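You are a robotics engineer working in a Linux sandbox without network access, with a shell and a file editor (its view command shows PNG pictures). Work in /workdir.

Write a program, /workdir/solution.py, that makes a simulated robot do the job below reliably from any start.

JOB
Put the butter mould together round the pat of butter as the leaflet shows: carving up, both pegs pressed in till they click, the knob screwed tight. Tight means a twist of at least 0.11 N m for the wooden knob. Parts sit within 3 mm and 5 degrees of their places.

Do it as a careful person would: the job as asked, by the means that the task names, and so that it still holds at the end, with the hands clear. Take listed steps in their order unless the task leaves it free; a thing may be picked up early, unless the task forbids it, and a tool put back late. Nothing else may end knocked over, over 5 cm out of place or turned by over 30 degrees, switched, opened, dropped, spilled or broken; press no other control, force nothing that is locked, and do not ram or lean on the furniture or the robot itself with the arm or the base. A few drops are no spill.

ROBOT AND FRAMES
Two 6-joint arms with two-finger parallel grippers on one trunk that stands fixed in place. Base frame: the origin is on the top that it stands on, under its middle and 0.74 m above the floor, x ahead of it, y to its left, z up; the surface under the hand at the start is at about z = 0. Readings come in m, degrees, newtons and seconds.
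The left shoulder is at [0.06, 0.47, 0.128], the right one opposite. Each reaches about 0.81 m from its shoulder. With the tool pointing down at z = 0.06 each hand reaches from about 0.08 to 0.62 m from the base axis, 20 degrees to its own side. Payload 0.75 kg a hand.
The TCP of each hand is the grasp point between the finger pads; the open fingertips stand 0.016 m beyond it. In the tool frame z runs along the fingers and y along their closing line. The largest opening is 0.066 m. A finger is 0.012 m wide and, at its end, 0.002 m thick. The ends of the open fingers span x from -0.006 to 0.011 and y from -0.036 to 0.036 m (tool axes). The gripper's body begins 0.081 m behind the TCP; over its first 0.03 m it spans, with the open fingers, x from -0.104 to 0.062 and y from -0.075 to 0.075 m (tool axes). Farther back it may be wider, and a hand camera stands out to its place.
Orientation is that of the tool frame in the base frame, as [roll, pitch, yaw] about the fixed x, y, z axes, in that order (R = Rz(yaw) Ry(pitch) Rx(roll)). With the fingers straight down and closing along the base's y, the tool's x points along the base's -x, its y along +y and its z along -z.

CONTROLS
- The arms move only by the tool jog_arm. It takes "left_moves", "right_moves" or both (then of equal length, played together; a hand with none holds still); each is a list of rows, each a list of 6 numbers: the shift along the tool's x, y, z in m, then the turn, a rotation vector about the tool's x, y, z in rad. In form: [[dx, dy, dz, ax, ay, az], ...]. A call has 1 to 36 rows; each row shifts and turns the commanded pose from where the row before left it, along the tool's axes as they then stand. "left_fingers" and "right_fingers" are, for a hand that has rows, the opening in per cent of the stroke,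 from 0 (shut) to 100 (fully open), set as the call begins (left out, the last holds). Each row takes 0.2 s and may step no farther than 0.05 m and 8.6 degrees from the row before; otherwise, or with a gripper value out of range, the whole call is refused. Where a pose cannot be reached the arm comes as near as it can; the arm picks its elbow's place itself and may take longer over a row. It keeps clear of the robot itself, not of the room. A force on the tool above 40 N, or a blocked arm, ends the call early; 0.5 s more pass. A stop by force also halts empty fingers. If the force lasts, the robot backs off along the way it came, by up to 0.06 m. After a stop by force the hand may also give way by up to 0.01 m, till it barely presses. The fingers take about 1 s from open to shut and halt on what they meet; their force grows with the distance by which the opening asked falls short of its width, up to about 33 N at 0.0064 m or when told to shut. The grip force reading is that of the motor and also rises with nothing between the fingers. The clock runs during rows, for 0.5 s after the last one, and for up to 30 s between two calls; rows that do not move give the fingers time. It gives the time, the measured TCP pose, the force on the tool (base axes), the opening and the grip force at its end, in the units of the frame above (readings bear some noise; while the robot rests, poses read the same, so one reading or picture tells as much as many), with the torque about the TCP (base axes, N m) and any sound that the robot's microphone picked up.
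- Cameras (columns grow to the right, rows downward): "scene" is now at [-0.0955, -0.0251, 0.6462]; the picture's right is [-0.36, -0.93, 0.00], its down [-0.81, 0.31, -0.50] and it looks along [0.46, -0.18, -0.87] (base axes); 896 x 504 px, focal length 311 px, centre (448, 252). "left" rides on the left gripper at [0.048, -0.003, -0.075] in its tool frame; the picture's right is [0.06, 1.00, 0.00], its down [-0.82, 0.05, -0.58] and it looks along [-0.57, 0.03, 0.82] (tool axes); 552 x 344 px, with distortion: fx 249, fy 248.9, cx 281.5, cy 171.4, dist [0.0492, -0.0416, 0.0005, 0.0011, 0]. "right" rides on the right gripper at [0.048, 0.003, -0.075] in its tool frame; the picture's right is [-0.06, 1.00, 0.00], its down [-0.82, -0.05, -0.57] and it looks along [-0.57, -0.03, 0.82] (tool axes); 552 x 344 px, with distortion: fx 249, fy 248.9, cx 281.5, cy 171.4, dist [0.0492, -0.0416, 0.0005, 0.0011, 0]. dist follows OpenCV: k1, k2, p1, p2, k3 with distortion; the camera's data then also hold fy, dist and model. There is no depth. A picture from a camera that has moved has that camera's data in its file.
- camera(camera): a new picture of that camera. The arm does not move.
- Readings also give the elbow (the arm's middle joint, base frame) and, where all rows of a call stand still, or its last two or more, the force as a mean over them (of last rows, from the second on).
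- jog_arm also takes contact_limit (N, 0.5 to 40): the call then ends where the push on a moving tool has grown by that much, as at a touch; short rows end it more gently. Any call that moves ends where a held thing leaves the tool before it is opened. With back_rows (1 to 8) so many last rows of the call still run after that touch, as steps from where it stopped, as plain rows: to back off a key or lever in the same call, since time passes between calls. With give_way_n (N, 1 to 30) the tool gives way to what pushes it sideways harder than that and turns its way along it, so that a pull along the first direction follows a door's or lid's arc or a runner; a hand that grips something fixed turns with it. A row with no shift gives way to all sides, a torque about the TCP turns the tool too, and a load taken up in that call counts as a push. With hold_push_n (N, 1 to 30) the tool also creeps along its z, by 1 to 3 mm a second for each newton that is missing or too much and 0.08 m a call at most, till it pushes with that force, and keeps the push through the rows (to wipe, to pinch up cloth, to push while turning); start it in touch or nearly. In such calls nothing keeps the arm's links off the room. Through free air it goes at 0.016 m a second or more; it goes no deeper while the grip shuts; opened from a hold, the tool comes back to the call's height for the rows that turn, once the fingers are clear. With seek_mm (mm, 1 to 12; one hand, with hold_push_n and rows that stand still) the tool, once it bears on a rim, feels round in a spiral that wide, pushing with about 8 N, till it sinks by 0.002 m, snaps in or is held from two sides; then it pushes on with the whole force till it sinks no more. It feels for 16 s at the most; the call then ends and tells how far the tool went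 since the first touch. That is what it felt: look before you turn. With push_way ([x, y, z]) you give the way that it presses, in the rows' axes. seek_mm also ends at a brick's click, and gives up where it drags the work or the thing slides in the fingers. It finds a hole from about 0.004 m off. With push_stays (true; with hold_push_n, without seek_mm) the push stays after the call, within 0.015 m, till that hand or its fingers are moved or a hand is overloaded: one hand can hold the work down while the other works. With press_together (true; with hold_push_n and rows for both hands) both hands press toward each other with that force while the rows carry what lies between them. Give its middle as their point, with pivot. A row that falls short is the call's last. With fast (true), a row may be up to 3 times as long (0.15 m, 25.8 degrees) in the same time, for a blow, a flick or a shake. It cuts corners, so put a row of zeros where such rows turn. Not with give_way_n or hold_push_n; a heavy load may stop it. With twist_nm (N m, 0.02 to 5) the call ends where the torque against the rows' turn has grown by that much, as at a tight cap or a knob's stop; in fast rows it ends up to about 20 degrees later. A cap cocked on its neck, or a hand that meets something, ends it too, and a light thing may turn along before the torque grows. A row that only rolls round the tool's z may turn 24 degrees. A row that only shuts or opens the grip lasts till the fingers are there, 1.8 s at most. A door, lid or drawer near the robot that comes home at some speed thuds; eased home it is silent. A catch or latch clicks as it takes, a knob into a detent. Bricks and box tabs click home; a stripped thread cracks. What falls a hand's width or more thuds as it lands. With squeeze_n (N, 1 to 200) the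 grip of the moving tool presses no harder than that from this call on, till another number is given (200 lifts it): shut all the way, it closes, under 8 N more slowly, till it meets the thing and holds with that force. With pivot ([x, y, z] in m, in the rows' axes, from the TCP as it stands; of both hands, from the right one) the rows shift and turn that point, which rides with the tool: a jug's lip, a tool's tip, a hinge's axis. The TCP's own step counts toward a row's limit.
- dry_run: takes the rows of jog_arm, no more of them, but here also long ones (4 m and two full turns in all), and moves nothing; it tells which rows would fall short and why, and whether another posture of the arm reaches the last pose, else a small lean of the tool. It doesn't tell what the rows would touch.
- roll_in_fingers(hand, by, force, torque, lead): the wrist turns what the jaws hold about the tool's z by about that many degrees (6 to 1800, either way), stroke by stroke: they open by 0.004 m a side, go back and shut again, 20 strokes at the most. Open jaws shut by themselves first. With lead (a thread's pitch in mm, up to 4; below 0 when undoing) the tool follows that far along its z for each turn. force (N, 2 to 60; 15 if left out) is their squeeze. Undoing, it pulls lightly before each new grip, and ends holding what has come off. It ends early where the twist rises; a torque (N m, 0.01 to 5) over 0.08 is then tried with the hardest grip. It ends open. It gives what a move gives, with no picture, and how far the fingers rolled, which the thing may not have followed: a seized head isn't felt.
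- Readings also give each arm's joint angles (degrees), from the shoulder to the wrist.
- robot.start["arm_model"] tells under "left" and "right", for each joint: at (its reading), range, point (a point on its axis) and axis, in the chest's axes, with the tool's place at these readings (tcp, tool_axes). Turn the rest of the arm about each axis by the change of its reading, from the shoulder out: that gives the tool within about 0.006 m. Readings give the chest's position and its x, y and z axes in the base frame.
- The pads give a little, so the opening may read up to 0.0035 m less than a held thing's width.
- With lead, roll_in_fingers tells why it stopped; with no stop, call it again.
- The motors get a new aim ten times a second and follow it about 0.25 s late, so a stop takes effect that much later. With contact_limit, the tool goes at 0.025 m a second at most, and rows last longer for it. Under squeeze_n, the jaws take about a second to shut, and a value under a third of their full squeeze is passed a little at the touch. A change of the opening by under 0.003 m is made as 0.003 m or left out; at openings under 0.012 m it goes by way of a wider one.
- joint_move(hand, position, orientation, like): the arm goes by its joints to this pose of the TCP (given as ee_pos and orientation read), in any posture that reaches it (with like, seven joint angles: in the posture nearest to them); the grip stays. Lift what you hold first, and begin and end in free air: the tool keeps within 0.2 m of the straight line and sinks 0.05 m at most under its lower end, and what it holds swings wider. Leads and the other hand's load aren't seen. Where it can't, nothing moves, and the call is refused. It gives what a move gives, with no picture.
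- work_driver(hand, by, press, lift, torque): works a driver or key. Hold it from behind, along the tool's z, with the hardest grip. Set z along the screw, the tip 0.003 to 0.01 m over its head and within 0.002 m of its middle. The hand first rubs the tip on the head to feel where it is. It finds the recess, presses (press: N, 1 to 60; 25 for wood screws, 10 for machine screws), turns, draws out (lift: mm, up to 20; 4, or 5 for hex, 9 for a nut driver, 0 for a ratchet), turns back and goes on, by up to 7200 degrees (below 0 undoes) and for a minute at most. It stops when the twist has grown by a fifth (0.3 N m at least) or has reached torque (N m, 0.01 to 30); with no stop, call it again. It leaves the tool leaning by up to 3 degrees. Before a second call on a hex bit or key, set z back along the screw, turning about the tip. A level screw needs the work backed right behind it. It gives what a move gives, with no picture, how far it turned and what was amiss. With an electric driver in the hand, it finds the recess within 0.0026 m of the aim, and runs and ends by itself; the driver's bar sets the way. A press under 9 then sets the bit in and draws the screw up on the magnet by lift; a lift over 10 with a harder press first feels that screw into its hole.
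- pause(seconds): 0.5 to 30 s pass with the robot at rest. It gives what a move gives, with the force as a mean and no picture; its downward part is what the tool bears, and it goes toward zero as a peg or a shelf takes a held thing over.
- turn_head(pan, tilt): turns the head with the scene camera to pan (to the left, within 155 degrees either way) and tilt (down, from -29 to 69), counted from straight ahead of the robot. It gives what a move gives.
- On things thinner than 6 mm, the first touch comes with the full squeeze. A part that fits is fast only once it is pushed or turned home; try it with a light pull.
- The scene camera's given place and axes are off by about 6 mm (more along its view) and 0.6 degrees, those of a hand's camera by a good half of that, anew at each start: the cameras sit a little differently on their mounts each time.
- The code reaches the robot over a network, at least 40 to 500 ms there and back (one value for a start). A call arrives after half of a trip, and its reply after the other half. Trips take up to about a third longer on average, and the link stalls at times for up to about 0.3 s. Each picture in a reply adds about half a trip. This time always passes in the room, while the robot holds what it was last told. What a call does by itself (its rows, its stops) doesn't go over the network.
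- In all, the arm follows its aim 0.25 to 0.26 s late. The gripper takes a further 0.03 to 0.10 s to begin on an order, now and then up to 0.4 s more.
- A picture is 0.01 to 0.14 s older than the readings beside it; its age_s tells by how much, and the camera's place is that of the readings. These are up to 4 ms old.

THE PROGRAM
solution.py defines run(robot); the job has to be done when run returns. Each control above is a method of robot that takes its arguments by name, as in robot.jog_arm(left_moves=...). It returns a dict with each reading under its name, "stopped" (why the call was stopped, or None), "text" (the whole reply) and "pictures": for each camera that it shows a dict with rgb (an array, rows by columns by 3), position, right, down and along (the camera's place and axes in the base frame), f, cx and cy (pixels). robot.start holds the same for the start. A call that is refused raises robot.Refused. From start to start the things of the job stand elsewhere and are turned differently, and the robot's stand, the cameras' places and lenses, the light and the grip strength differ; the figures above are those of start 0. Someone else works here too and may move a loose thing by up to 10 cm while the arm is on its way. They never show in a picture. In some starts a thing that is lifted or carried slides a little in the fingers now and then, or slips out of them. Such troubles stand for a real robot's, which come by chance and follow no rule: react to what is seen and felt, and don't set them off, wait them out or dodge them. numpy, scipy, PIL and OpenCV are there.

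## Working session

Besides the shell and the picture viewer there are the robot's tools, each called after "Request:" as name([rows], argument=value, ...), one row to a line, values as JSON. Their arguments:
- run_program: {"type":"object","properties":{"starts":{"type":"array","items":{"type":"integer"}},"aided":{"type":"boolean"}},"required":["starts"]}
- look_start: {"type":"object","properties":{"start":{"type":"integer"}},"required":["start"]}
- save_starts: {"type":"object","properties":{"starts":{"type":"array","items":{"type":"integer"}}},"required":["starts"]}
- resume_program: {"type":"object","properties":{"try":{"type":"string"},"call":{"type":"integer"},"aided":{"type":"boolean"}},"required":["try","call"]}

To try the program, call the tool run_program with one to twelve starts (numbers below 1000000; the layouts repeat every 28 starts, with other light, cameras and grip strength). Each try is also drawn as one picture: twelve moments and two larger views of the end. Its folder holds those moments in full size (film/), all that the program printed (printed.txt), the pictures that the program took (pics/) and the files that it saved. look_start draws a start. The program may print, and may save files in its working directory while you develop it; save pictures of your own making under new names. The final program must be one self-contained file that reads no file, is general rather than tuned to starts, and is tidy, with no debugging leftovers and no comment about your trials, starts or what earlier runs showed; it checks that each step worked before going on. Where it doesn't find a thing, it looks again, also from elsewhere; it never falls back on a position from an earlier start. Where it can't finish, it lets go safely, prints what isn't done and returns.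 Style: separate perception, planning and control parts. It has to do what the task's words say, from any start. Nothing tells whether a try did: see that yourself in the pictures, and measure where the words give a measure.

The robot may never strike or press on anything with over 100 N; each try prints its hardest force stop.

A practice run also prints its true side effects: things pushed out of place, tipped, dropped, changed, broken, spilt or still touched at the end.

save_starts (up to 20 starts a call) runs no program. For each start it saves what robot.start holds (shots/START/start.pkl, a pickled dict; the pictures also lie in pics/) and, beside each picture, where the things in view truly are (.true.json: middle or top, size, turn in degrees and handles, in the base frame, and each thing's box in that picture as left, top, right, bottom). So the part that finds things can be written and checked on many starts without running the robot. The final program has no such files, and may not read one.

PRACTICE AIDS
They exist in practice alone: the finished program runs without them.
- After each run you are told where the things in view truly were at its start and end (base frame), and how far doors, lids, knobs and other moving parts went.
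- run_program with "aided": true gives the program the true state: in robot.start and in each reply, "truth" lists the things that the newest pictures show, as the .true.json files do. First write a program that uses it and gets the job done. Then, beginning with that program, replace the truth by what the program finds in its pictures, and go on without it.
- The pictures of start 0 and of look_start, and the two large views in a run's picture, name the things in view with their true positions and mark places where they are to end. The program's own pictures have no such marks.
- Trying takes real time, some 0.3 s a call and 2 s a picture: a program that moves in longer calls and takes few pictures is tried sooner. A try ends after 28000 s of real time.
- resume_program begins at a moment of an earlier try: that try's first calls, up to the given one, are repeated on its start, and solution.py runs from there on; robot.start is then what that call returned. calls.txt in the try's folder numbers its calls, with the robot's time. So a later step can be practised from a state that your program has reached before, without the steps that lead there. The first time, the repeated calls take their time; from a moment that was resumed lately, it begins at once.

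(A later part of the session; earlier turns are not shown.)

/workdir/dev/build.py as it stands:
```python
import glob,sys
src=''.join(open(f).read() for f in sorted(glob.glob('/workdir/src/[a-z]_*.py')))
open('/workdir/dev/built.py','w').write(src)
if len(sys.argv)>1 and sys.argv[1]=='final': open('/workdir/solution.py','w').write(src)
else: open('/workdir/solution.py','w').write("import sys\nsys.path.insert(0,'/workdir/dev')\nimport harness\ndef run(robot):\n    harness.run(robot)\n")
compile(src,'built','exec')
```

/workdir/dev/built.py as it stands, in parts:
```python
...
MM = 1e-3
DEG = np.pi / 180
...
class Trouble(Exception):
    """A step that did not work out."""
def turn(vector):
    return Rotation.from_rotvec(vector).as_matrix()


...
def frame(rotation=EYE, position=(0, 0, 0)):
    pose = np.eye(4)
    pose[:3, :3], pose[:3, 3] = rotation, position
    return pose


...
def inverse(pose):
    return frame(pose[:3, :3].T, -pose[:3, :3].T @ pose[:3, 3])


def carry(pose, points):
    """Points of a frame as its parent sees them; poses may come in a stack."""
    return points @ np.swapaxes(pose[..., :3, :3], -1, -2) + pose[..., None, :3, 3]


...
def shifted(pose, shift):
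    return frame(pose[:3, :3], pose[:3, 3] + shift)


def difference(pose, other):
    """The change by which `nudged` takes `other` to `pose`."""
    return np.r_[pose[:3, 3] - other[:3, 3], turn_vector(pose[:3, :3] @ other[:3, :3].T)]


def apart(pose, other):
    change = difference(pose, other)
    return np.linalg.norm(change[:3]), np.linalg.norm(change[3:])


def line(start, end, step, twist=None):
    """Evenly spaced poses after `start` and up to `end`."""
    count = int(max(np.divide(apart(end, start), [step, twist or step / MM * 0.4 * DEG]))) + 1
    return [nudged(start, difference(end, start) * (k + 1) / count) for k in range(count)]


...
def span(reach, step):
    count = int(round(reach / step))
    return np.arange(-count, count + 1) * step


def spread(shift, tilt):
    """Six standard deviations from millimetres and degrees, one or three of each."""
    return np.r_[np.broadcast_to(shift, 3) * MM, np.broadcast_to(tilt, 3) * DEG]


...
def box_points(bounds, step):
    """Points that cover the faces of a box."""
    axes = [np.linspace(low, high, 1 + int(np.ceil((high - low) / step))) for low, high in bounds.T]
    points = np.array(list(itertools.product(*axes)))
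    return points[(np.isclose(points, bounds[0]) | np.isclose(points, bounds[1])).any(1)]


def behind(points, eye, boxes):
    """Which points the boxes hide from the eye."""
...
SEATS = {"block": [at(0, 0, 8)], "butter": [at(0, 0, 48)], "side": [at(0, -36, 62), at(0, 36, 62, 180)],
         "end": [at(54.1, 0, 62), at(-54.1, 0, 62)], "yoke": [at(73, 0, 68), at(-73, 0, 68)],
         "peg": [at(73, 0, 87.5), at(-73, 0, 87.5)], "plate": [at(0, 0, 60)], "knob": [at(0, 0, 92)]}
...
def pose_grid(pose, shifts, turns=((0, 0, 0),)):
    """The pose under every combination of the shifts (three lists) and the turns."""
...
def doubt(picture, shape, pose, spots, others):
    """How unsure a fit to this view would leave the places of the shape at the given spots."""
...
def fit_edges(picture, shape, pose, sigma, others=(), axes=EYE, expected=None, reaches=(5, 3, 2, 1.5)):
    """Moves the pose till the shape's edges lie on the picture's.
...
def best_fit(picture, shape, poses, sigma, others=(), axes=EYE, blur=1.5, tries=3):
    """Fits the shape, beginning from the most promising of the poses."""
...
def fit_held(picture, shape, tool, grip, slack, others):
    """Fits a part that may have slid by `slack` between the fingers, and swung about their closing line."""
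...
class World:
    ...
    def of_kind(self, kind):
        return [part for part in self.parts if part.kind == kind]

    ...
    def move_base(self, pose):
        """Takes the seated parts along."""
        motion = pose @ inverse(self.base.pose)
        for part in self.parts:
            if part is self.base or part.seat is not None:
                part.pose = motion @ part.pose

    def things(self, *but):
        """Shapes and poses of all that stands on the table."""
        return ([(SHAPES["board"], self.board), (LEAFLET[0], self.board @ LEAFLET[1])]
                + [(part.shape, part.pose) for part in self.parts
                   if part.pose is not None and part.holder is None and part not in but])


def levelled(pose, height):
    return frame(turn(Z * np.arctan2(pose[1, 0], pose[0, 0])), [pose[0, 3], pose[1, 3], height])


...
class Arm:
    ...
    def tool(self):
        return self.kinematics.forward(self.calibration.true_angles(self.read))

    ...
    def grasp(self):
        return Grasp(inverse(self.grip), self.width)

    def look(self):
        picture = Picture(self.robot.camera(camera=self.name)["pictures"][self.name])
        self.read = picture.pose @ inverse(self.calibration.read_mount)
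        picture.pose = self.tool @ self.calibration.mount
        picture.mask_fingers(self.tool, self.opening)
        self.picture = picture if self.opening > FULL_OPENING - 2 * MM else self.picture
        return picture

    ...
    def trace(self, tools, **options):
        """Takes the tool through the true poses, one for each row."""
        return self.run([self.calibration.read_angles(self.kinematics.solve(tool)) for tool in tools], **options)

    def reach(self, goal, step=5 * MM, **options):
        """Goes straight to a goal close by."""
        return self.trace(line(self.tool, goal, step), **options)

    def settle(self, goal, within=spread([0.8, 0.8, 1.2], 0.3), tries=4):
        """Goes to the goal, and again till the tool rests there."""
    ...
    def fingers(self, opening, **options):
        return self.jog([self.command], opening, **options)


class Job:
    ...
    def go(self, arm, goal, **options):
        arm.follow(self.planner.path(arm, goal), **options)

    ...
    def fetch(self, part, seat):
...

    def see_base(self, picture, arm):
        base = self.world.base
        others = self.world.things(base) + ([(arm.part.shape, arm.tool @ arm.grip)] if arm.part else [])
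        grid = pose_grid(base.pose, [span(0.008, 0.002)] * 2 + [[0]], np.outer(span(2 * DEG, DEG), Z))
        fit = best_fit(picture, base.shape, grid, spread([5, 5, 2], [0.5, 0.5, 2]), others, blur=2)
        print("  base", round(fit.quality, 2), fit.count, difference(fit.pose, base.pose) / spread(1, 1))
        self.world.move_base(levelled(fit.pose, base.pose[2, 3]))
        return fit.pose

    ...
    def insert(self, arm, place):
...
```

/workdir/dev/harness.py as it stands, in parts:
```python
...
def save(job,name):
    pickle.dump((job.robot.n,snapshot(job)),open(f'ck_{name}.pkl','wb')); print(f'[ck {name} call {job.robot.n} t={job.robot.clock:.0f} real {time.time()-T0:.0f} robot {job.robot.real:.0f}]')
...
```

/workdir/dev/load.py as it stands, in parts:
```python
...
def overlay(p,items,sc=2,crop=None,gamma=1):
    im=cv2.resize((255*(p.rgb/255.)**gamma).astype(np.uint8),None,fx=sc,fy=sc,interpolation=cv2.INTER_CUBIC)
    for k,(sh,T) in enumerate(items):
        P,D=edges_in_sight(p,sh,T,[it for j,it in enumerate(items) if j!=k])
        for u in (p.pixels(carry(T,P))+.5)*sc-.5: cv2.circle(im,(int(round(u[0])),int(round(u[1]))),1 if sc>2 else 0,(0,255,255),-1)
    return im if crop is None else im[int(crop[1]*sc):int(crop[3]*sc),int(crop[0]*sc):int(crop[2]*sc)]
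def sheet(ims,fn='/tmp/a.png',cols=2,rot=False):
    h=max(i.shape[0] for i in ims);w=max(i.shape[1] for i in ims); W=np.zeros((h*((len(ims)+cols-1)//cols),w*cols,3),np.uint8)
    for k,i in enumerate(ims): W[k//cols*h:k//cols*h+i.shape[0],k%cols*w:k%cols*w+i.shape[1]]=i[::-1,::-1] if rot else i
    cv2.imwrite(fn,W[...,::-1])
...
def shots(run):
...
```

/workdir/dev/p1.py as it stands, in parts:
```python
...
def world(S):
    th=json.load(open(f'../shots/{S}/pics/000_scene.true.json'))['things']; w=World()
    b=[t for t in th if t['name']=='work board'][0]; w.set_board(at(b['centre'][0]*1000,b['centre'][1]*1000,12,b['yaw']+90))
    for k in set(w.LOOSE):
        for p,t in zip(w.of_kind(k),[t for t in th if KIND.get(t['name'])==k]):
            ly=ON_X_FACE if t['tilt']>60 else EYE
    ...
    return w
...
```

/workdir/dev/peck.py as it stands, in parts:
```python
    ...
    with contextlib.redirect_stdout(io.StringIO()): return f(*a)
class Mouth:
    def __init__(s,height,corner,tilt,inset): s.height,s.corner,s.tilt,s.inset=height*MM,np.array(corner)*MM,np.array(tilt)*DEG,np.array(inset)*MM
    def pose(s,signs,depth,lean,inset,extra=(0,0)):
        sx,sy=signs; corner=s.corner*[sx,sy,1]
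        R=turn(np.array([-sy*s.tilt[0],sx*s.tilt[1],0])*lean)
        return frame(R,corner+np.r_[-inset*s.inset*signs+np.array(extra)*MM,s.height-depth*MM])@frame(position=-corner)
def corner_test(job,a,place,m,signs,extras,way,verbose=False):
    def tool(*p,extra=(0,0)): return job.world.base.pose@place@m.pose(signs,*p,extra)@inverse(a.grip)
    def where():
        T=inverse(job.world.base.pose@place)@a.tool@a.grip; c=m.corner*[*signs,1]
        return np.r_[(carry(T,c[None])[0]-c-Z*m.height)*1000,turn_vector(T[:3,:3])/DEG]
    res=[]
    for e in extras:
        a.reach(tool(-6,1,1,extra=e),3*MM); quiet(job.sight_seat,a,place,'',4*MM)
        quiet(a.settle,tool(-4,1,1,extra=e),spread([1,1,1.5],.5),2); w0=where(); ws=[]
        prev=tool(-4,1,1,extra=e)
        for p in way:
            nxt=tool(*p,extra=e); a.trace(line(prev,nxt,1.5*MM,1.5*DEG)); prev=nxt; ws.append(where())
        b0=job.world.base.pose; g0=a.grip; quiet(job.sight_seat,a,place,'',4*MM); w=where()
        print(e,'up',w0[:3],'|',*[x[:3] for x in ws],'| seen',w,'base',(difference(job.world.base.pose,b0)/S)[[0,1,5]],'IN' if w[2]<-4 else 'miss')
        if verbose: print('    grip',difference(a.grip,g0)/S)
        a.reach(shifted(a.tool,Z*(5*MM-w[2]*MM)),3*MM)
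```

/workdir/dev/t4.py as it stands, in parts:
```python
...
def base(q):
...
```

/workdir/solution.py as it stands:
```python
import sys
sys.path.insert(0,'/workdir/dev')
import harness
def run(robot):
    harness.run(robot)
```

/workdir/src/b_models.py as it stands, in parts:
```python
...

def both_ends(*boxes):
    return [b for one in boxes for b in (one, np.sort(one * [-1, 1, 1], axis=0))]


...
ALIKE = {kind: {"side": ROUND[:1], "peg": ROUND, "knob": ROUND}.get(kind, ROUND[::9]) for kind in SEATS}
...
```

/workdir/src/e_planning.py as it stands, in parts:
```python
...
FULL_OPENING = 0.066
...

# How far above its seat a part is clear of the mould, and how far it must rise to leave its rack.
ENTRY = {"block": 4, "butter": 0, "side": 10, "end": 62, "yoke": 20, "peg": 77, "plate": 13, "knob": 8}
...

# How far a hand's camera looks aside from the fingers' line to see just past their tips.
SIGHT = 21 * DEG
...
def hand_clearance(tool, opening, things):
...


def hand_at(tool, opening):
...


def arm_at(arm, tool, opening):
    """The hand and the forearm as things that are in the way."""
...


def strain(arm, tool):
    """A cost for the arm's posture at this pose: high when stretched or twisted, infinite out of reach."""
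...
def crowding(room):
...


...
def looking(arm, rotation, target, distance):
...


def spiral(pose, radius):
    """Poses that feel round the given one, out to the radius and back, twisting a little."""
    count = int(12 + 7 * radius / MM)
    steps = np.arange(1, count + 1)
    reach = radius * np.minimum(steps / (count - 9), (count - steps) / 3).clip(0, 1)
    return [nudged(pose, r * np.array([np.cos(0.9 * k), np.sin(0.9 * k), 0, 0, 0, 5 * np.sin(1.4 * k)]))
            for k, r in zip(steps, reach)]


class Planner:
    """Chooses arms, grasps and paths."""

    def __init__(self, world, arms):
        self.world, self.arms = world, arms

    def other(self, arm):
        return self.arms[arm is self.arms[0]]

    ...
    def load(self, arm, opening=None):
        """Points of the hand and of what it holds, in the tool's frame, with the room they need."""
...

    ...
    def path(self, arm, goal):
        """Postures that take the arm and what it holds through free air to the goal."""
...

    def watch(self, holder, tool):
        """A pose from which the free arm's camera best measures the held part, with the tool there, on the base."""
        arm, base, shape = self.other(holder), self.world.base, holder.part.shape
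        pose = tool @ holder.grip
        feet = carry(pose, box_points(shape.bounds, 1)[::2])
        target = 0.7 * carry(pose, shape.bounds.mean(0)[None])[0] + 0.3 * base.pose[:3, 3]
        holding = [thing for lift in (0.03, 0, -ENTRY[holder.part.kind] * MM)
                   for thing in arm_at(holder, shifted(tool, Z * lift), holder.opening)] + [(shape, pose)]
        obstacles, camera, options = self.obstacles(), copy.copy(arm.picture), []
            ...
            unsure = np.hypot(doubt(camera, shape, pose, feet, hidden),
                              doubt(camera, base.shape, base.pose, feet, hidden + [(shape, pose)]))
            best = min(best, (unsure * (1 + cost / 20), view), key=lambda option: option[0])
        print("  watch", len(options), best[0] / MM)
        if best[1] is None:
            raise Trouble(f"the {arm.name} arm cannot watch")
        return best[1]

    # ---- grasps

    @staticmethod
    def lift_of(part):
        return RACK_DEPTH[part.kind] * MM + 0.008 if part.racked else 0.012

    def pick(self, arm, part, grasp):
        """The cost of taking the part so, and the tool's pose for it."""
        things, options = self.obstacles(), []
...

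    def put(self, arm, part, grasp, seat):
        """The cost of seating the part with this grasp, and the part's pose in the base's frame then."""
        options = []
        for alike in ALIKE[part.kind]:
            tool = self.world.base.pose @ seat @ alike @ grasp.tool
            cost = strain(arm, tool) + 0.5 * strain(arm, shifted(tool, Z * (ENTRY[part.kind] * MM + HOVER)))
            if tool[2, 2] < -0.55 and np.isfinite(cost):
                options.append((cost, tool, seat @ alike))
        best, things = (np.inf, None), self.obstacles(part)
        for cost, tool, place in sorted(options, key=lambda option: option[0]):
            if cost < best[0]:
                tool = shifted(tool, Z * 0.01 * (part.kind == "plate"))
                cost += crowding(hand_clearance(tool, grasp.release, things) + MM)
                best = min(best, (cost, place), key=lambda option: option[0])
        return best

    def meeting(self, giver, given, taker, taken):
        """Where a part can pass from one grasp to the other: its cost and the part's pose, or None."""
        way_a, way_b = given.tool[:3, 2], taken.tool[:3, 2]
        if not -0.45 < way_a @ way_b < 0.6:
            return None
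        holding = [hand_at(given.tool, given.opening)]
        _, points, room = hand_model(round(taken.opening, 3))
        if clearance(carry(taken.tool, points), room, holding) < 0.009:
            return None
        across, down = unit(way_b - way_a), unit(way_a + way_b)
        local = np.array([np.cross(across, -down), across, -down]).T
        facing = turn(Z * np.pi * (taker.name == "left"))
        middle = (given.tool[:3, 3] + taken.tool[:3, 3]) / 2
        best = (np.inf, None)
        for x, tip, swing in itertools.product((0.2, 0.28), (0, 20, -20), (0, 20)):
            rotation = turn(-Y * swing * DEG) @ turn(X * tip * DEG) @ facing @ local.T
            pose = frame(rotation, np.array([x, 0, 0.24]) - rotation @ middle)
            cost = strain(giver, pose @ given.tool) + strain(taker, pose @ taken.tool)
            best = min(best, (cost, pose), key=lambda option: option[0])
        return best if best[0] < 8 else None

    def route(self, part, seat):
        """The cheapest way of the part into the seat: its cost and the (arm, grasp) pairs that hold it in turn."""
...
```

Request:
resume_program(try="021_start28", call=97)

```text
start 28: the program ran to its end; ended at 433 s after 97 calls; force stops 0; side effects: mould side0 is still touched; picture: runs/023_start28/film.png
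truly, at the start (base frame, m): butter mould base middle [0.315, -0.06, 0.022], turned -90.0 degrees; carved print block middle [0.235, 0.264, 0.018], turned 169.0 degrees; butter pat middle [0.385, 0.116, 0.034], turned 1.0 degrees; grooved side board middle [0.423, -0.295, 0.052], turned -90.0 degrees; grooved side board middle [0.487, -0.295, 0.052], turned -90.0 degrees; end board middle [0.295, -0.221, 0.043], turned -90.0 degrees; end board middle [0.295, -0.269, 0.043], turned -90.0 degrees; clamp yoke middle [0.19, -0.256, 0.023], turned 128.0 degrees; clamp yoke middle [0.272, -0.431, 0.029], turned 172.0 degrees; press plate middle [0.48, 0.14, 0.022], turned -90.0 degrees; locking peg middle [0.465, -0.032, 0.06], turned -90.0 degrees; locking peg middle [0.465, -0.088, 0.06], turned -90.0 degrees; wooden knob middle [0.401, 0.306, 0.028], turned -9.0 degrees; work board middle [0.38, -0.06, 0.024], turned -90.0 degrees; butter mould leaflet middle [0.645, 0.21, 0.133], turned -90.0 degrees
truly, at the end (base frame, m): butter mould base middle [0.318, -0.059, 0.022], turned -90.0 degrees; carved print block middle [0.318, -0.059, 0.034], turned -90.0 degrees; butter pat middle [0.319, -0.058, 0.06], turned -90.0 degrees; grooved side board middle [0.285, -0.06, 0.071], turned -90.0 degrees; grooved side board middle [0.487, -0.295, 0.052], turned -90.0 degrees; end board middle [0.295, -0.221, 0.043], turned -90.0 degrees; end board middle [0.295, -0.269, 0.043], turned -90.0 degrees; clamp yoke middle [0.19, -0.256, 0.023], turned 128.0 degrees; clamp yoke middle [0.272, -0.431, 0.029], turned 172.0 degrees; press plate middle [0.48, 0.14, 0.022], turned -90.0 degrees; locking peg middle [0.465, -0.032, 0.06], turned -90.0 degrees; locking peg middle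 [0.465, -0.088, 0.06], turned -90.0 degrees; wooden knob middle [0.401, 0.306, 0.028], turned -9.0 degrees; work board middle [0.38, -0.06, 0.024], turned -90.0 degrees; butter mould leaflet middle [0.645, 0.21, 0.133], turned -90.0 degrees
(0, 0) up [-4.58  2.12  3.85] | [-2.97  1.78 -1.31] [ 0.17 -1.96 -3.42] [ 1.13 -2.62 -8.4 ] [ 0.75 -1.49 -9.24] | seen [ 1.15 -0.82 -9.29  0.77 -0.36  0.39] base [ 0.08 -0.06 -0.05] IN
    grip [ 0.03  0.29  0.16  0.79  0.31 -0.06]
(1.5, 0) up [0.1  1.66 3.58] | [-3.11  2.72 -0.54] [ 2.   -2.04 -2.72] [ 2.3  -1.83 -7.4 ] [ 1.27 -0.78 -8.63] | seen [ 1.65 -0.91 -8.86  0.13 -0.36  0.2 ] base [ 0.23 -0.02 -0.  ] IN
    grip [-0.12 -0.06  0.45  0.07  0.42  0.08]
(-1.5, 0) up [-4.58  2.22  5.1 ] | [-6.61  2.73 -1.32] [-0.12 -0.5  -5.82] [ 0.61 -1.13 -9.09] [  0.14  -0.68 -10.21] | seen [ 1.1  -1.11 -9.73 -0.66 -0.63  0.37] base [-0.01 -0.11  0.01] IN
    grip [ 0.26  0.09 -0.13 -0.39  0.62 -0.25]
(0, 1.5) up [-4.34  2.81  4.47] | [-5.51  2.91 -1.11] [ 0.03  1.36 -1.48] [-1.05  1.21 -1.32] [-1.85  3.77 -0.52] | seen [-0.98  2.67  0.92 -0.47 -0.28  0.19] base [ 0.13 -0.09 -0.04] miss
    grip [-0.43 -0.3  -0.81 -1.08  1.03 -0.15]
(0, -1.5) up [-2.86  2.48  3.69] | [-4.45  2.52 -1.49] [ 0.46 -0.96 -2.72] [  1.26  -1.86 -10.47] [  1.12  -0.94 -10.68] | seen [  1.26  -1.16 -10.6   -0.27  -0.3    0.56] base [ 0.09 -0.01 -0.01] IN
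    grip [ 0.1   0.19 -0.07 -0.15 -0.   -0.4 ]
(1.5, 1.5) up [-1.76  2.35  1.8 ] | [-3.88  3.17 -1.66] [ 1.09  1.77 -1.26] [ 0.32  1.22 -1.74] [ 0.14  3.59 -1.14] | seen [ 1.21  2.52  0.87 -0.7  -0.51  0.17] base [0.3 0.1 0. ] miss
    grip [-0.93 -0.69 -1.08 -1.14  1.44  0.01]
(-1.5, -1.5) up [-3.52  1.98  5.21] | [-5.51  1.87 -1.71] [-0.11  0.32 -2.17] [-1.7  -0.12 -1.45] [-2.3   2.13 -0.87] | seen [-0.89  2.53  1.04  0.44 -0.6   0.2 ] base [ 0.21  0.11 -0.  ] miss
    grip [-0.69 -0.78 -1.02 -0.19  1.48 -0.21]
(1.5, -1.5) up [-0.19  1.9   3.36] | [-2.02  1.57 -1.71] [ 1.    0.4  -1.96] [-0.52 -0.36 -2.05] [-0.65  1.81 -1.03] | seen [-0.02  2.54  0.29  1.26 -0.08  0.11] base [ 0.17  0.02 -0.02] miss
    grip [-1.   -0.38 -0.57  0.39  1.18 -0.17]
(-1.5, 1.5) up [-4.92  3.12  3.9 ] | [-6.02  2.84 -1.04] [ 0.27  2.21 -1.31] [-2.    2.05 -1.28] [-3.35  3.81 -0.34] | seen [-0.74  2.61  1.91 -0.05 -1.69  0.16] base [ 0.35  0.22 -0.07] miss
    grip [-1.16 -0.17 -0.57 -0.85  2.7  -0.  ]
(0, 0) up [-3.33  2.41  5.18] | [-4.06  2.32 -2.14] [-0.36  0.95 -1.98] [-0.95  1.21 -1.43] [-1.39  2.64 -0.77] | seen [ 0.43  2.68  0.68  0.44 -0.44  0.18] base [ 0.27  0.08 -0.07] miss
    grip [-0.57 -0.18 -0.46 -0.15  1.67 -0.42]
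[ck end call 194 t=432 real 154 robot 148]
```

```bash
cd /workdir; cat > dev/k3.py <<'E'
import sys; sys.path.insert(0,'/workdir/dev')
exec(open('/workdir/dev/load.py').read())
sh=shots('023'); ns=sorted(sh); print(ns)
ims=[]
for n in (ns[2],ns[5]):
    p,w,job=sh[n]; a=job.arms[1]; base=job.world.base
    hand=[hand_at(a.tool,a.opening)]
    others=[(SHAPES.get(pt.kind),pt.pose) for pt in job.world.parts if pt.seat is not None]
    fb=fit_edges(p,SHAPES['base'],base.pose,spread([5,5,3],[1,1,2]),others+hand+[(SHAPES['side'],a.tool@a.grip)])
    fp=fit_held(p,SHAPES['side'],a.tool,a.grip,4*MM,others+hand+[(SHAPES['base'],fb.pose)])
    print(fb.quality,fb.count,fp.quality,fp.count,(inverse(fb.pose)@p.pose)[:3,3]*1000,difference(inverse(fb.pose)@fp.pose,at(0,36,62,180))/S)
    ims.append(overlay(p,[(SHAPES['base'],fb.pose),(SHAPES['side'],fp.pose)]+others,3,gamma=.8))
sheet(ims[:1],cols=1)
E
python dev/k3.py
```

```text
[99, 106, 109, 116, 119, 126, 129, 136, 139, 145, 148, 155, 158, 164, 167, 173, 176, 183, 186, 193]
0.6871783967041792 299 0.8233809711692359 286 [ 176.55 -103.19  131.53] [-2.01  9.76 17.65 -9.57 -2.82 -0.04]
0.7157494702008371 291 0.8401922356975764 410 [ 176.53 -102.89  132.65] [-0.27  0.53 -0.13  0.53  0.57  0.39]
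```

View /tmp/a.png

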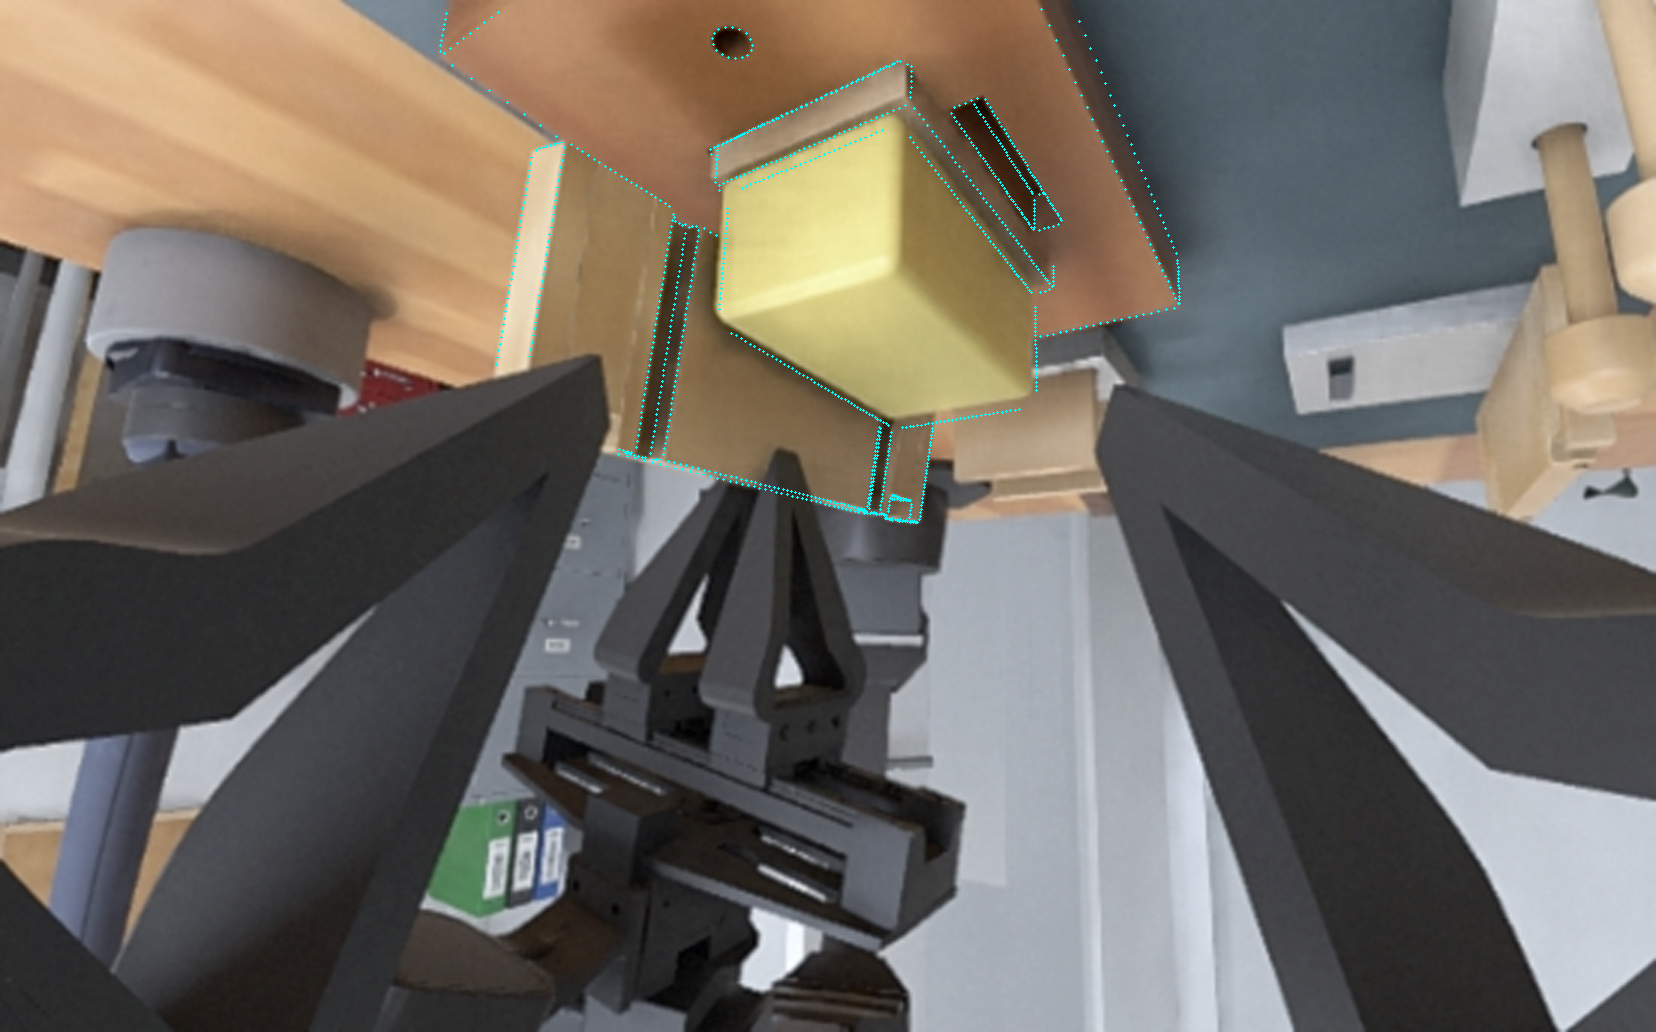

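```bash
cd /workdir; cat > dev/exp.py <<'E'
from built import *
import built,harness,time,pickle
from harness import save
from peck import *
RESUME=('021_start28','side2held')
def main(job):
    a=job.arms[1]; place=min(SEATS['side'],key=lambda s:apart(job.world.base.pose@s,a.tool@a.grip)[0])
    m=Mouth(10,(30,4,-72),(18,3),(3,3))
    corner_test(job,a,place,m,(1,-1),[(0,0),(1.5,0),(-1.5,0),(0,1.5),(0,-1.5),(1.5,1.5),(-1.5,-1.5),(1.5,-1.5),(-1.5,1.5),(0,0)],[(2,1,1),(2,1,-1.2),(5,.8,-1),(8,.3,-.6),(11,0,0)],True)
E
python dev/build.py
```

```text
(no output)
```

Request:
resume_program(try="021_start28", call=97)

```text
start 28: the program ran to its end; ended at 472 s after 104 calls; force stops 0; side effects: mould side0 is still touched; picture: runs/024_start28/film.png
truly, at the start (base frame, m): butter mould base middle [0.315, -0.06, 0.022], turned -90.0 degrees; carved print block middle [0.235, 0.264, 0.018], turned 169.0 degrees; butter pat middle [0.385, 0.116, 0.034], turned 1.0 degrees; grooved side board middle [0.423, -0.295, 0.052], turned -90.0 degrees; grooved side board middle [0.487, -0.295, 0.052], turned -90.0 degrees; end board middle [0.295, -0.221, 0.043], turned -90.0 degrees; end board middle [0.295, -0.269, 0.043], turned -90.0 degrees; clamp yoke middle [0.19, -0.256, 0.023], turned 128.0 degrees; clamp yoke middle [0.272, -0.431, 0.029], turned 172.0 degrees; press plate middle [0.48, 0.14, 0.022], turned -90.0 degrees; locking peg middle [0.465, -0.032, 0.06], turned -90.0 degrees; locking peg middle [0.465, -0.088, 0.06], turned -90.0 degrees; wooden knob middle [0.401, 0.306, 0.028], turned -9.0 degrees; work board middle [0.38, -0.06, 0.024], turned -90.0 degrees; butter mould leaflet middle [0.645, 0.21, 0.133], turned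 -90.0 degrees
truly, at the end (base frame, m): butter mould base middle [0.315, -0.06, 0.022], turned -90.0 degrees; carved print block middle [0.316, -0.061, 0.034], turned -90.0 degrees; butter pat middle [0.315, -0.059, 0.06], turned -91.0 degrees; grooved side board middle [0.279, -0.061, 0.071], turned -90.0 degrees; grooved side board middle [0.487, -0.295, 0.052], turned -90.0 degrees; end board middle [0.295, -0.221, 0.043], turned -90.0 degrees; end board middle [0.295, -0.269, 0.043], turned -90.0 degrees; clamp yoke middle [0.19, -0.256, 0.023], turned 128.0 degrees; clamp yoke middle [0.272, -0.431, 0.029], turned 172.0 degrees; press plate middle [0.48, 0.14, 0.022], turned -90.0 degrees; locking peg middle [0.465, -0.032, 0.06], turned -90.0 degrees; locking peg middle [0.465, -0.088, 0.06], turned -90.0 degrees; wooden knob middle [0.401, 0.306, 0.028], turned -9.0 degrees; work board middle [0.38, -0.06, 0.024], turned -90.0 degrees; butter mould leaflet middle [0.645, 0.21, 0.133], turned -90.0 degrees
 [  1.21  -1.45 -10.32   0.62  -0.28   0.1 ] base [-0.11  0.04 -0.01] IN
    grip [0.51 0.62 0.74 0.56 0.18 0.15]
(1.5, 0) up [-1.99  2.49  3.47] | [-1.85  2.69 -1.07] [ 3.75 -2.89 -0.99] [ 3.71 -2.23 -3.52] [ 2.51 -1.7  -6.79] [  1.01  -1.5  -10.04] | seen [  1.94  -1.69 -10.56   0.45  -0.25   0.22] base [-0.05 -0.03  0.03] IN
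    grip [ 0.38  0.49  0.75  0.19  0.49 -0.06]
(-1.5, 0) up [-4.94  2.22  3.51] | [-5.46  1.96 -1.01] [ 1.04 -1.65 -1.46] [ 1.13 -1.09 -4.22] [ 0.86 -1.51 -7.4 ] [ 0.44 -0.83 -9.24] | seen [ 1.07 -1.03 -9.94 -0.3  -0.52  0.57] base [0.02 0.04 0.02] IN
    grip [ 0.35 -0.08  0.82 -0.36  0.2  -0.31]
(0, 1.5) up [-5.19  3.22  5.61] | [-3.58  2.42 -2.06] [ 2.08 -2.13 -1.6 ] [ 2.5  -1.61 -4.24] [ 1.96 -1.47 -6.31] [  0.87  -0.74 -10.1 ] | seen [  1.22  -1.17 -10.62  -0.38  -0.27   0.35] base [ 0.05 -0.02  0.01] IN
    grip [ 0.28  0.11  0.58 -0.27  0.1  -0.12]
(0, -1.5) up [-2.72  1.3   4.21] | [-2.99  0.97 -1.73] [ 2.61 -2.36 -2.76] [ 3.41 -2.36 -3.78] [ 2.08 -2.15 -7.71] [  0.64  -2.03 -10.26] | seen [  1.2   -1.92 -10.62   0.06  -0.21   0.07] base [-0.09 -0.08  0.03] IN
    grip [ 0.66  0.32  0.32  0.25 -0.   -0.09]
(1.5, 1.5) up [-1.54  2.49  2.65] | [-2.81  2.76 -0.86] [ 2.26 -1.58 -1.03] [ 2.7  -1.36 -3.85] [ 2.39 -1.33 -7.12] [  0.93  -0.56 -10.13] | seen [  2.01  -1.31 -10.45  -0.41  -0.34   0.28] base [ 0.1  -0.02  0.04] IN
    grip [ 0.53  0.11  0.59 -0.4   0.49  0.04]
(-1.5, -1.5) up [-4.21  1.28  3.3 ] | [-4.36  1.74 -0.88] [ 1.02 -2.06 -1.11] [ 1.79 -1.73 -4.02] [ 1.07 -1.84 -7.63] [ 0.24 -1.31 -9.6 ] | seen [ 1.18 -1.15 -9.82  0.01 -0.58  0.58] base [-0.12  0.01 -0.02] IN
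    grip [ 0.36  0.21  0.44 -0.    0.43 -0.4 ]
(1.5, -1.5) up [-2.19  1.23  5.12] | [-2.44  1.96 -0.92] [ 2.63 -2.53 -0.55] [ 2.95 -2.08 -3.39] [ 2.18 -1.71 -6.96] [ 0.76 -1.76 -9.22] | seen [ 1.98 -1.91 -9.7   0.26 -0.4  -0.03] base [-0.07 -0.09  0.02] IN
    grip [0.68 0.5  0.71 0.25 0.56 0.02]
(-1.5, 1.5) up [-6.54  3.76  6.59] | [-8.26  2.75  1.7 ] [-0.24 -1.21 -2.58] [ 0.34 -0.87 -5.4 ] [ 0.56 -1.12 -9.  ] [  0.62  -0.11 -10.03] | seen [  1.04  -1.09 -10.15  -0.63  -0.39   0.48] base [-0.04 -0.18  0.02] IN
    grip [ 0.18  0.44  0.34 -0.68  0.33 -0.42]
(0, 0) up [-1.82  2.34  2.78] | [-3.21  2.34 -1.72] [ 2.83 -1.97 -1.93] [ 2.87 -1.58 -4.18] [ 1.24 -1.25 -8.18] [  0.48  -0.81 -10.18] | seen [  1.05  -1.45 -10.72   0.08  -0.16   0.11] base [ 0.   -0.07  0.05] IN
    grip [ 0.42  0.52  0.63 -0.13  0.23 -0.1 ]
[ck end call 201 t=472 real 182 robot 176]
```

```bash
cd /workdir
python - <<'E'
import re
p='/workdir/src/b_models.py'; s=open(p).read()
s=s.replace('''def both_ends(*boxes):''','''class Group(Solid):
    """Shapes that stand square to one another, as one shape."""

    def __init__(self, members):
        self.members = members
        super().__init__([np.sort(carry(pose, b), axis=0) for shape, pose in members for b in shape.boxes])

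    def outline(self, eye):
        pieces = []
        for k, (shape, pose) in enumerate(self.members):
            points, tangents, edge = shape.outline(carry(inverse(pose), eye[None])[0])
            pieces.append((carry(pose, points), tangents @ pose[:3, :3].T, np.where(edge < 0, edge, edge + 1000 * k)))
        points, tangents, edge = map(np.concatenate, zip(*pieces))
        seen = ~behind(points, eye, self.boxes)
        return points[seen], tangents[seen], edge[seen]


def both_ends(*boxes):''')
open(p,'w').write(s)
p='/workdir/src/d_world.py'; s=open(p).read()
s=s.replace('''    def things(self, *but):''','''    def mould(self):
        """The base with the boards that are seated in it as one shape, and the parts that make it up."""
        parts = [part for part in self.parts if part.seat is not None and part.kind in ("block", "side", "end")]
        return Group([(self.base.shape, np.eye(4))] + [(part.shape, part.seat) for part in parts]), [self.base] + parts

    def open_seats(self, kind):
        return [seat for seat in SEATS[kind] if all(apart(part.seat, seat)[0] > MM for part in self.of_kind(kind)
                                                    if part.seat is not None)]

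    def things(self, *but):''')
open(p,'w').write(s)
p='/workdir/src/e_planning.py'; s=open(p).read()
a=s.index('# How far above its seat a part is clear'); b=s.index('# How far a hand\'s camera looks')
s=s[:a]+'''
class Mouth:
    """An opening without a lead-in, which a part enters corner first.

    The part comes leaning, so that one corner is lowest. That corner dips into the opening well inside
    its rim, slides against the walls and stays there while the part sinks and comes upright.
    """

    # Shares of the way down, of the lean and of the inset, from the dip on.
    STAGES = [(0, 1, 1), (0, 1, -1.2), (0.33, 0.8, -1), (0.67, 0.3, -0.6), (1, 0, 0)]

    def __init__(self, height, depth, corner, lean, inset, sides=(1, -1)):
        self.height, self.depth, self.corner = height * MM, depth * MM, np.array(corner) * MM
        self.lean, self.inset = np.array(lean) * DEG, np.array(inset) * MM
        self.choices = list(itertools.product((1, -1) if lean[1] else [1], sides if lean[0] else [1]))

    def pose(self, signs, depth, lean=1, inset=1):
        """The part's pose in its seat's frame, with the chosen corner so far below the rim."""
        corner = self.corner * [*signs, 1]
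        rotation = turn(np.r_[self.lean * [-signs[1], signs[0]], 0] * lean)
        shift = np.r_[-inset * self.inset * signs, self.height - depth]
        return frame(rotation, corner + shift - rotation @ corner)

    def way_in(self, signs, dip):
        return [self.pose(signs, dip + down * (self.depth - dip), lean, inset) for down, lean, inset in self.STAGES]

    def sunk(self, signs, pose):
        """How far below the rim the corner is, with the part at this pose in its seat's frame."""
        return self.height + self.corner[2] - carry(pose, self.corner[None] * [*signs, 1])[0, 2]


# The openings on each part's way into its seat: the height over the seat at which the part meets the rim,
# how deep it then goes, its corner, its lean about x and y, and the corner's inset from the walls.
MOUTHS = {
    "block": [Mouth(4, 5.5, (49.5, 29.5, -12), (4, 2.5), (3, 3))],
    "butter": [],
    "side": [Mouth(10, 11, (30, 4, -72), (18, 3), (3, 3), sides=[-1])],
    "end": [Mouth(62, 14, (4, 34.5, -62), (3, 18), (3, 1.8))],
    "yoke": [Mouth(28, 12, (0, 43, -34), (3, 0), (0, -2.5)), Mouth(8, 9.5, (8, 0, -14), (0, 10), (3, 0))],
    "peg": [Mouth(77, 13, (4, 0, -96.5), (0, 20), (2.5, 0))],
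    "plate": [Mouth(14, 5, (49, 29, -12), (4, 2.5), (3, 3))],
    "knob": [],
}

# How far above its seat a part is clear of the mould, and how far it must rise to leave its rack.
ENTRY = {kind: mouths[0].height if mouths else 0.008 * (kind == "knob") for kind, mouths in MOUTHS.items()}
RACK_DEPTH = {"side": 11, "end": 16, "peg": 35}
HOVER = 14 * MM

'''+s[b:]
a=s.index('def spiral('); b=s.index('class Planner')
s=s[:a]+s[b:]
a=s.index('    def watch('); b=s.index('    # ---- grasps')
s=s[:a]+'''    def watch(self, holder, tools):
        """A pose from which the free arm's camera best measures the held part on the mould, at the first tool pose."""
        arm, base, shape = self.other(holder), self.world.base, holder.part.shape
        pose, (mould, members) = tools[0] @ holder.grip, self.world.mould()
        feet = carry(pose, box_points(shape.bounds, 1)[::2])
        target = 0.3 * carry(pose, shape.bounds.mean(0)[None])[0] + 0.4 * feet.mean(0) + 0.3 * base.pose[:3, 3]
        holding = [thing for tool in tools + [shifted(tools[0], Z * 0.03)]
                   for thing in arm_at(holder, tool, holder.opening)] + [(shape, pose)]
        obstacles, camera, options = self.obstacles(), copy.copy(arm.picture), []
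        toward = target - arm.kinematics.shoulder
        for swing, slant, spin in itertools.product(span(60, 30), (35, 50, 65), span(180, 60)[1:]):
            rotation = (turn(Z * (np.arctan2(toward[1], toward[0]) + swing * DEG)) @ turn(-Y * slant * DEG)
                        @ np.diag([-1.0, 1, -1]) @ turn(Z * spin * DEG) @ turn(Y * SIGHT))
            for distance in (0.2, 0.24, 0.29):
                view = looking(arm, rotation, target, distance)
                cost = strain(arm, view)
                if (cost < 6 and hand_clearance(view, FULL_OPENING, holding) > 0.025
                        and hand_clearance(view, FULL_OPENING, obstacles) > 0.015):
                    options.append((cost, view))
                    break
        best, hidden = (np.inf, None), self.world.things(*members) + [hand_at(tools[0], holder.opening)]
        for cost, view in sorted(options, key=lambda option: option[0])[:40]:
            camera.pose = view @ arm.calibration.mount
            unsure = np.hypot(doubt(camera, shape, pose, feet, hidden + [(mould, base.pose)]),
                              doubt(camera, mould, base.pose, feet, hidden + [(shape, pose)]))
            best = min(best, (unsure * (1 + cost / 20), view), key=lambda option: option[0])
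        print("  watch", len(options), best[0] / MM)
        if best[1] is None:
            raise Trouble(f"the {arm.name} arm cannot watch")
        return best[1]

'''+s[b:]
a=s.index('    def put('); b=s.index('    def meeting(')
s=s[:a]+'''    def corners(self, arm, tool, place, mouth):
        """The corners with which a part, held with the tool so, can enter the mouth, with their costs; best first."""
        seat, things, options = self.world.base.pose @ place, self.obstacles(), []
        for signs in mouth.choices:
            pose = seat @ mouth.pose(signs, 0) @ tool
            cost = strain(arm, pose) + 0.5 * strain(arm, shifted(pose, Z * HOVER)) + 3 * (1 + pose[2, 2])
            options.append((cost, signs))
        return sorted(options)

    def put(self, arm, part, grasp, seat):
        """The cost of seating the part with this grasp, and the part's pose in the base's frame then."""
        options = []
        for alike in ALIKE[part.kind]:
            tool = self.world.base.pose @ seat @ alike @ grasp.tool
            cost = strain(arm, tool)
            if tool[2, 2] < -0.55 and np.isfinite(cost):
                entries = [self.corners(arm, grasp.tool, seat @ alike, mouth)[0][0] for mouth in MOUTHS[part.kind]]
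                options.append((cost + 0.5 * max(entries or [strain(arm, shifted(tool, Z * 0.03))]), tool, seat @ alike))
        best, things = (np.inf, None), self.obstacles(part)
        for cost, tool, place in sorted(options, key=lambda option: option[0]):
            if cost < best[0]:
                tool = shifted(tool, Z * 0.01 * (part.kind == "plate"))
                cost += min(crowding(hand_clearance(tool, grasp.release, things) + MM), 100)
                best = min(best, (cost, place), key=lambda option: option[0])
        return best

'''+s[b:]
s=s.replace("seat, things, options = self.world.base.pose @ place, self.obstacles(), []","seat, options = self.world.base.pose @ place, []")
open(p,'w').write(s)
p='/workdir/src/g_job.py'; s=open(p).read()
a=s.index('    def see_base(')
s=s[:a]+'''    def see_mould(self, picture, others):
        """Finds the mould in a picture, and from then on counts the camera's pose from the mould."""
        world, base = self.world, self.world.base
        mould, members = world.mould()
        grid = pose_grid(base.pose, [span(0.008, 0.002)] * 2 + [[0]], np.outer(span(2 * DEG, DEG), Z))
        fit = best_fit(picture, mould, grid, spread([5, 5, 3], [1, 1, 2]), world.things(*members) + others, blur=2)
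        print("  mould", round(fit.quality, 2), fit.count, difference(fit.pose, base.pose) / spread(1, 1))
        world.move_base(levelled(fit.pose, base.pose[2, 3]))
        picture.pose = base.pose @ inverse(fit.pose) @ picture.pose

    def sight(self, arm, place, slack=3 * MM):
        """Lets the free arm see how the held part stands; returns its pose in its seat's frame."""
        world, part, tool = self.world, arm.part, arm.tool
        picture, hand = self.planner.other(arm).look(), [hand_at(tool, arm.opening)]
        self.see_mould(picture, hand + [(part.shape, tool @ arm.grip)])
        fit = fit_held(picture, part.shape, tool, arm.grip, slack, world.things() + hand)
        grip = inverse(tool) @ fit.pose
        print("  held", round(fit.quality, 2), fit.count, difference(grip, arm.grip) / spread(1, 1))
        arm.grip = grip
        return self.standing(arm, place)

    def standing(self, arm, place):
        return inverse(self.world.base.pose @ place) @ arm.tool @ arm.grip

    def tool_for(self, arm, place, pose):
        return self.world.base.pose @ place @ pose @ inverse(arm.grip)

    def hover(self, arm, seat):
        """Brings the held part over its seat, and the free arm's camera to it."""
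        planner, part = self.planner, arm.part
        place = planner.put(arm, part, arm.grasp(), seat)[1]
        poses = [frame(position=Z * ENTRY[part.kind]), np.eye(4)]
        for mouth in MOUTHS[part.kind][:1]:
            poses[:0] = [mouth.pose(planner.corners(arm, inverse(arm.grip), place, mouth)[0][1], 0)]
        tools = [self.tool_for(arm, place, pose) for pose in poses]
        self.go(arm, shifted(tools[0], Z * HOVER))
        self.go(planner.other(arm), planner.watch(arm, tools), opening=FULL_OPENING)
        self.sight(arm, place, 12 * MM)
        return place

    def enter(self, arm, place, mouth):
        """Feeds the held part into an opening."""
        signs = self.planner.corners(arm, inverse(arm.grip), place, mouth)[0][1]
        for dip in np.array([2, 2.6, 1.5, 2, 3, 1.2]) * MM:
            arm.reach(self.tool_for(arm, place, mouth.pose(signs, -5 * MM)), 3 * MM)
            self.sight(arm, place)
            start = self.tool_for(arm, place, mouth.pose(signs, -3 * MM))
            arm.settle(start, spread([1.2, 1.2, 1], 0.6), 3)
            way = [start] + [self.tool_for(arm, place, pose) for pose in mouth.way_in(signs, dip)]
            for first, last in ((0, 3), (3, 5)):
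                arm.trace([pose for a, b in zip(way[first:last], way[first + 1:]) for pose in line(a, b, 1.5 * MM, 1.5 * DEG)])
                sunk = mouth.sunk(signs, self.standing(arm, place))
                wanted = dip + Mouth.STAGES[last - 1][0] * (mouth.depth - dip)
                print("   sunk", round(sunk / MM, 1), "of", round(wanted / MM, 1))
                if sunk < wanted - 3.5 * MM:
                    break
            else:
                pose = self.sight(arm, place)
                print("   stands", difference(pose, np.eye(4)) / spread(1, 1))
                if max(pose[2, 3], pose[2, 3]) < mouth.height - 0.6 * min(mouth.depth, mouth.height):
                    return
            arm.reach(shifted(arm.tool, Z * (sunk + 5 * MM)), 3 * MM)
        raise Trouble(f"the {arm.part.kind} finds no way in")

    def insert(self, arm, place):
        for mouth in MOUTHS[arm.part.kind]:
            self.enter(arm, place, mouth)
        if arm.part.kind in ("end", "butter"):
            arm.reach(self.tool_for(arm, place, frame(position=-Z * 2 * MM)), 3 * MM)
            print("   stands", difference(self.sight(arm, place), np.eye(4)) / spread(1, 1))

    def let_go(self, arm, place):
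        part = arm.part
        arm.trace([arm.tool])
        part.pose = arm.tool @ arm.grip
        arm.fingers(arm.grasp().release)
        part.holder, arm.part = None, None
        arm.reach(shifted(arm.tool, -arm.tool[:3, 2] * 0.035))
        picture, hand = self.planner.other(arm).look(), [hand_at(arm.tool, arm.opening)]
        self.see_mould(picture, hand)
        grid = pose_grid(self.world.base.pose @ place, [span(3 * MM, 1.5 * MM)] * 2 + [span(6 * MM, 1.5 * MM)])
        fit = best_fit(picture, part.shape, grid, spread(3, 3), self.world.things(part) + hand)
        print("  seated", round(fit.quality, 2), fit.count, difference(inverse(self.world.base.pose @ place) @ fit.pose, np.eye(4)) / spread(1, 1))
        part.seat, part.pose = place, fit.pose if part.kind == "butter" else self.world.base.pose @ place

    def step(self, kind):
        parts = [part for part in self.world.of_kind(kind) if part.seat is None]
        part, seat = min(itertools.product(parts, self.world.open_seats(kind)), key=lambda pair: self.planner.route(*pair)[0])
        arm = self.fetch(part, seat)
        place = self.hover(arm, seat)
        self.insert(arm, place)
        self.let_go(arm, place)
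'''
open(p,'w').write(s)
E
cat > dev/exp.py <<'E'
from built import *
import built,harness,time,pickle
from harness import save
from peck import *
RESUME=('021_start28','side2')
def main(job):
    for p in job.world.parts:
        if p.seat is not None and p.kind!='butter': p.pose=job.world.base.pose@p.seat
    for k,name in (('side','s'),('end','e1'),('end','e2'),('yoke','y1'),('yoke','y2')):
        print('==',k); job.step(k); save(job,name)
E
python dev/build.py
```

```text
(no output)
```

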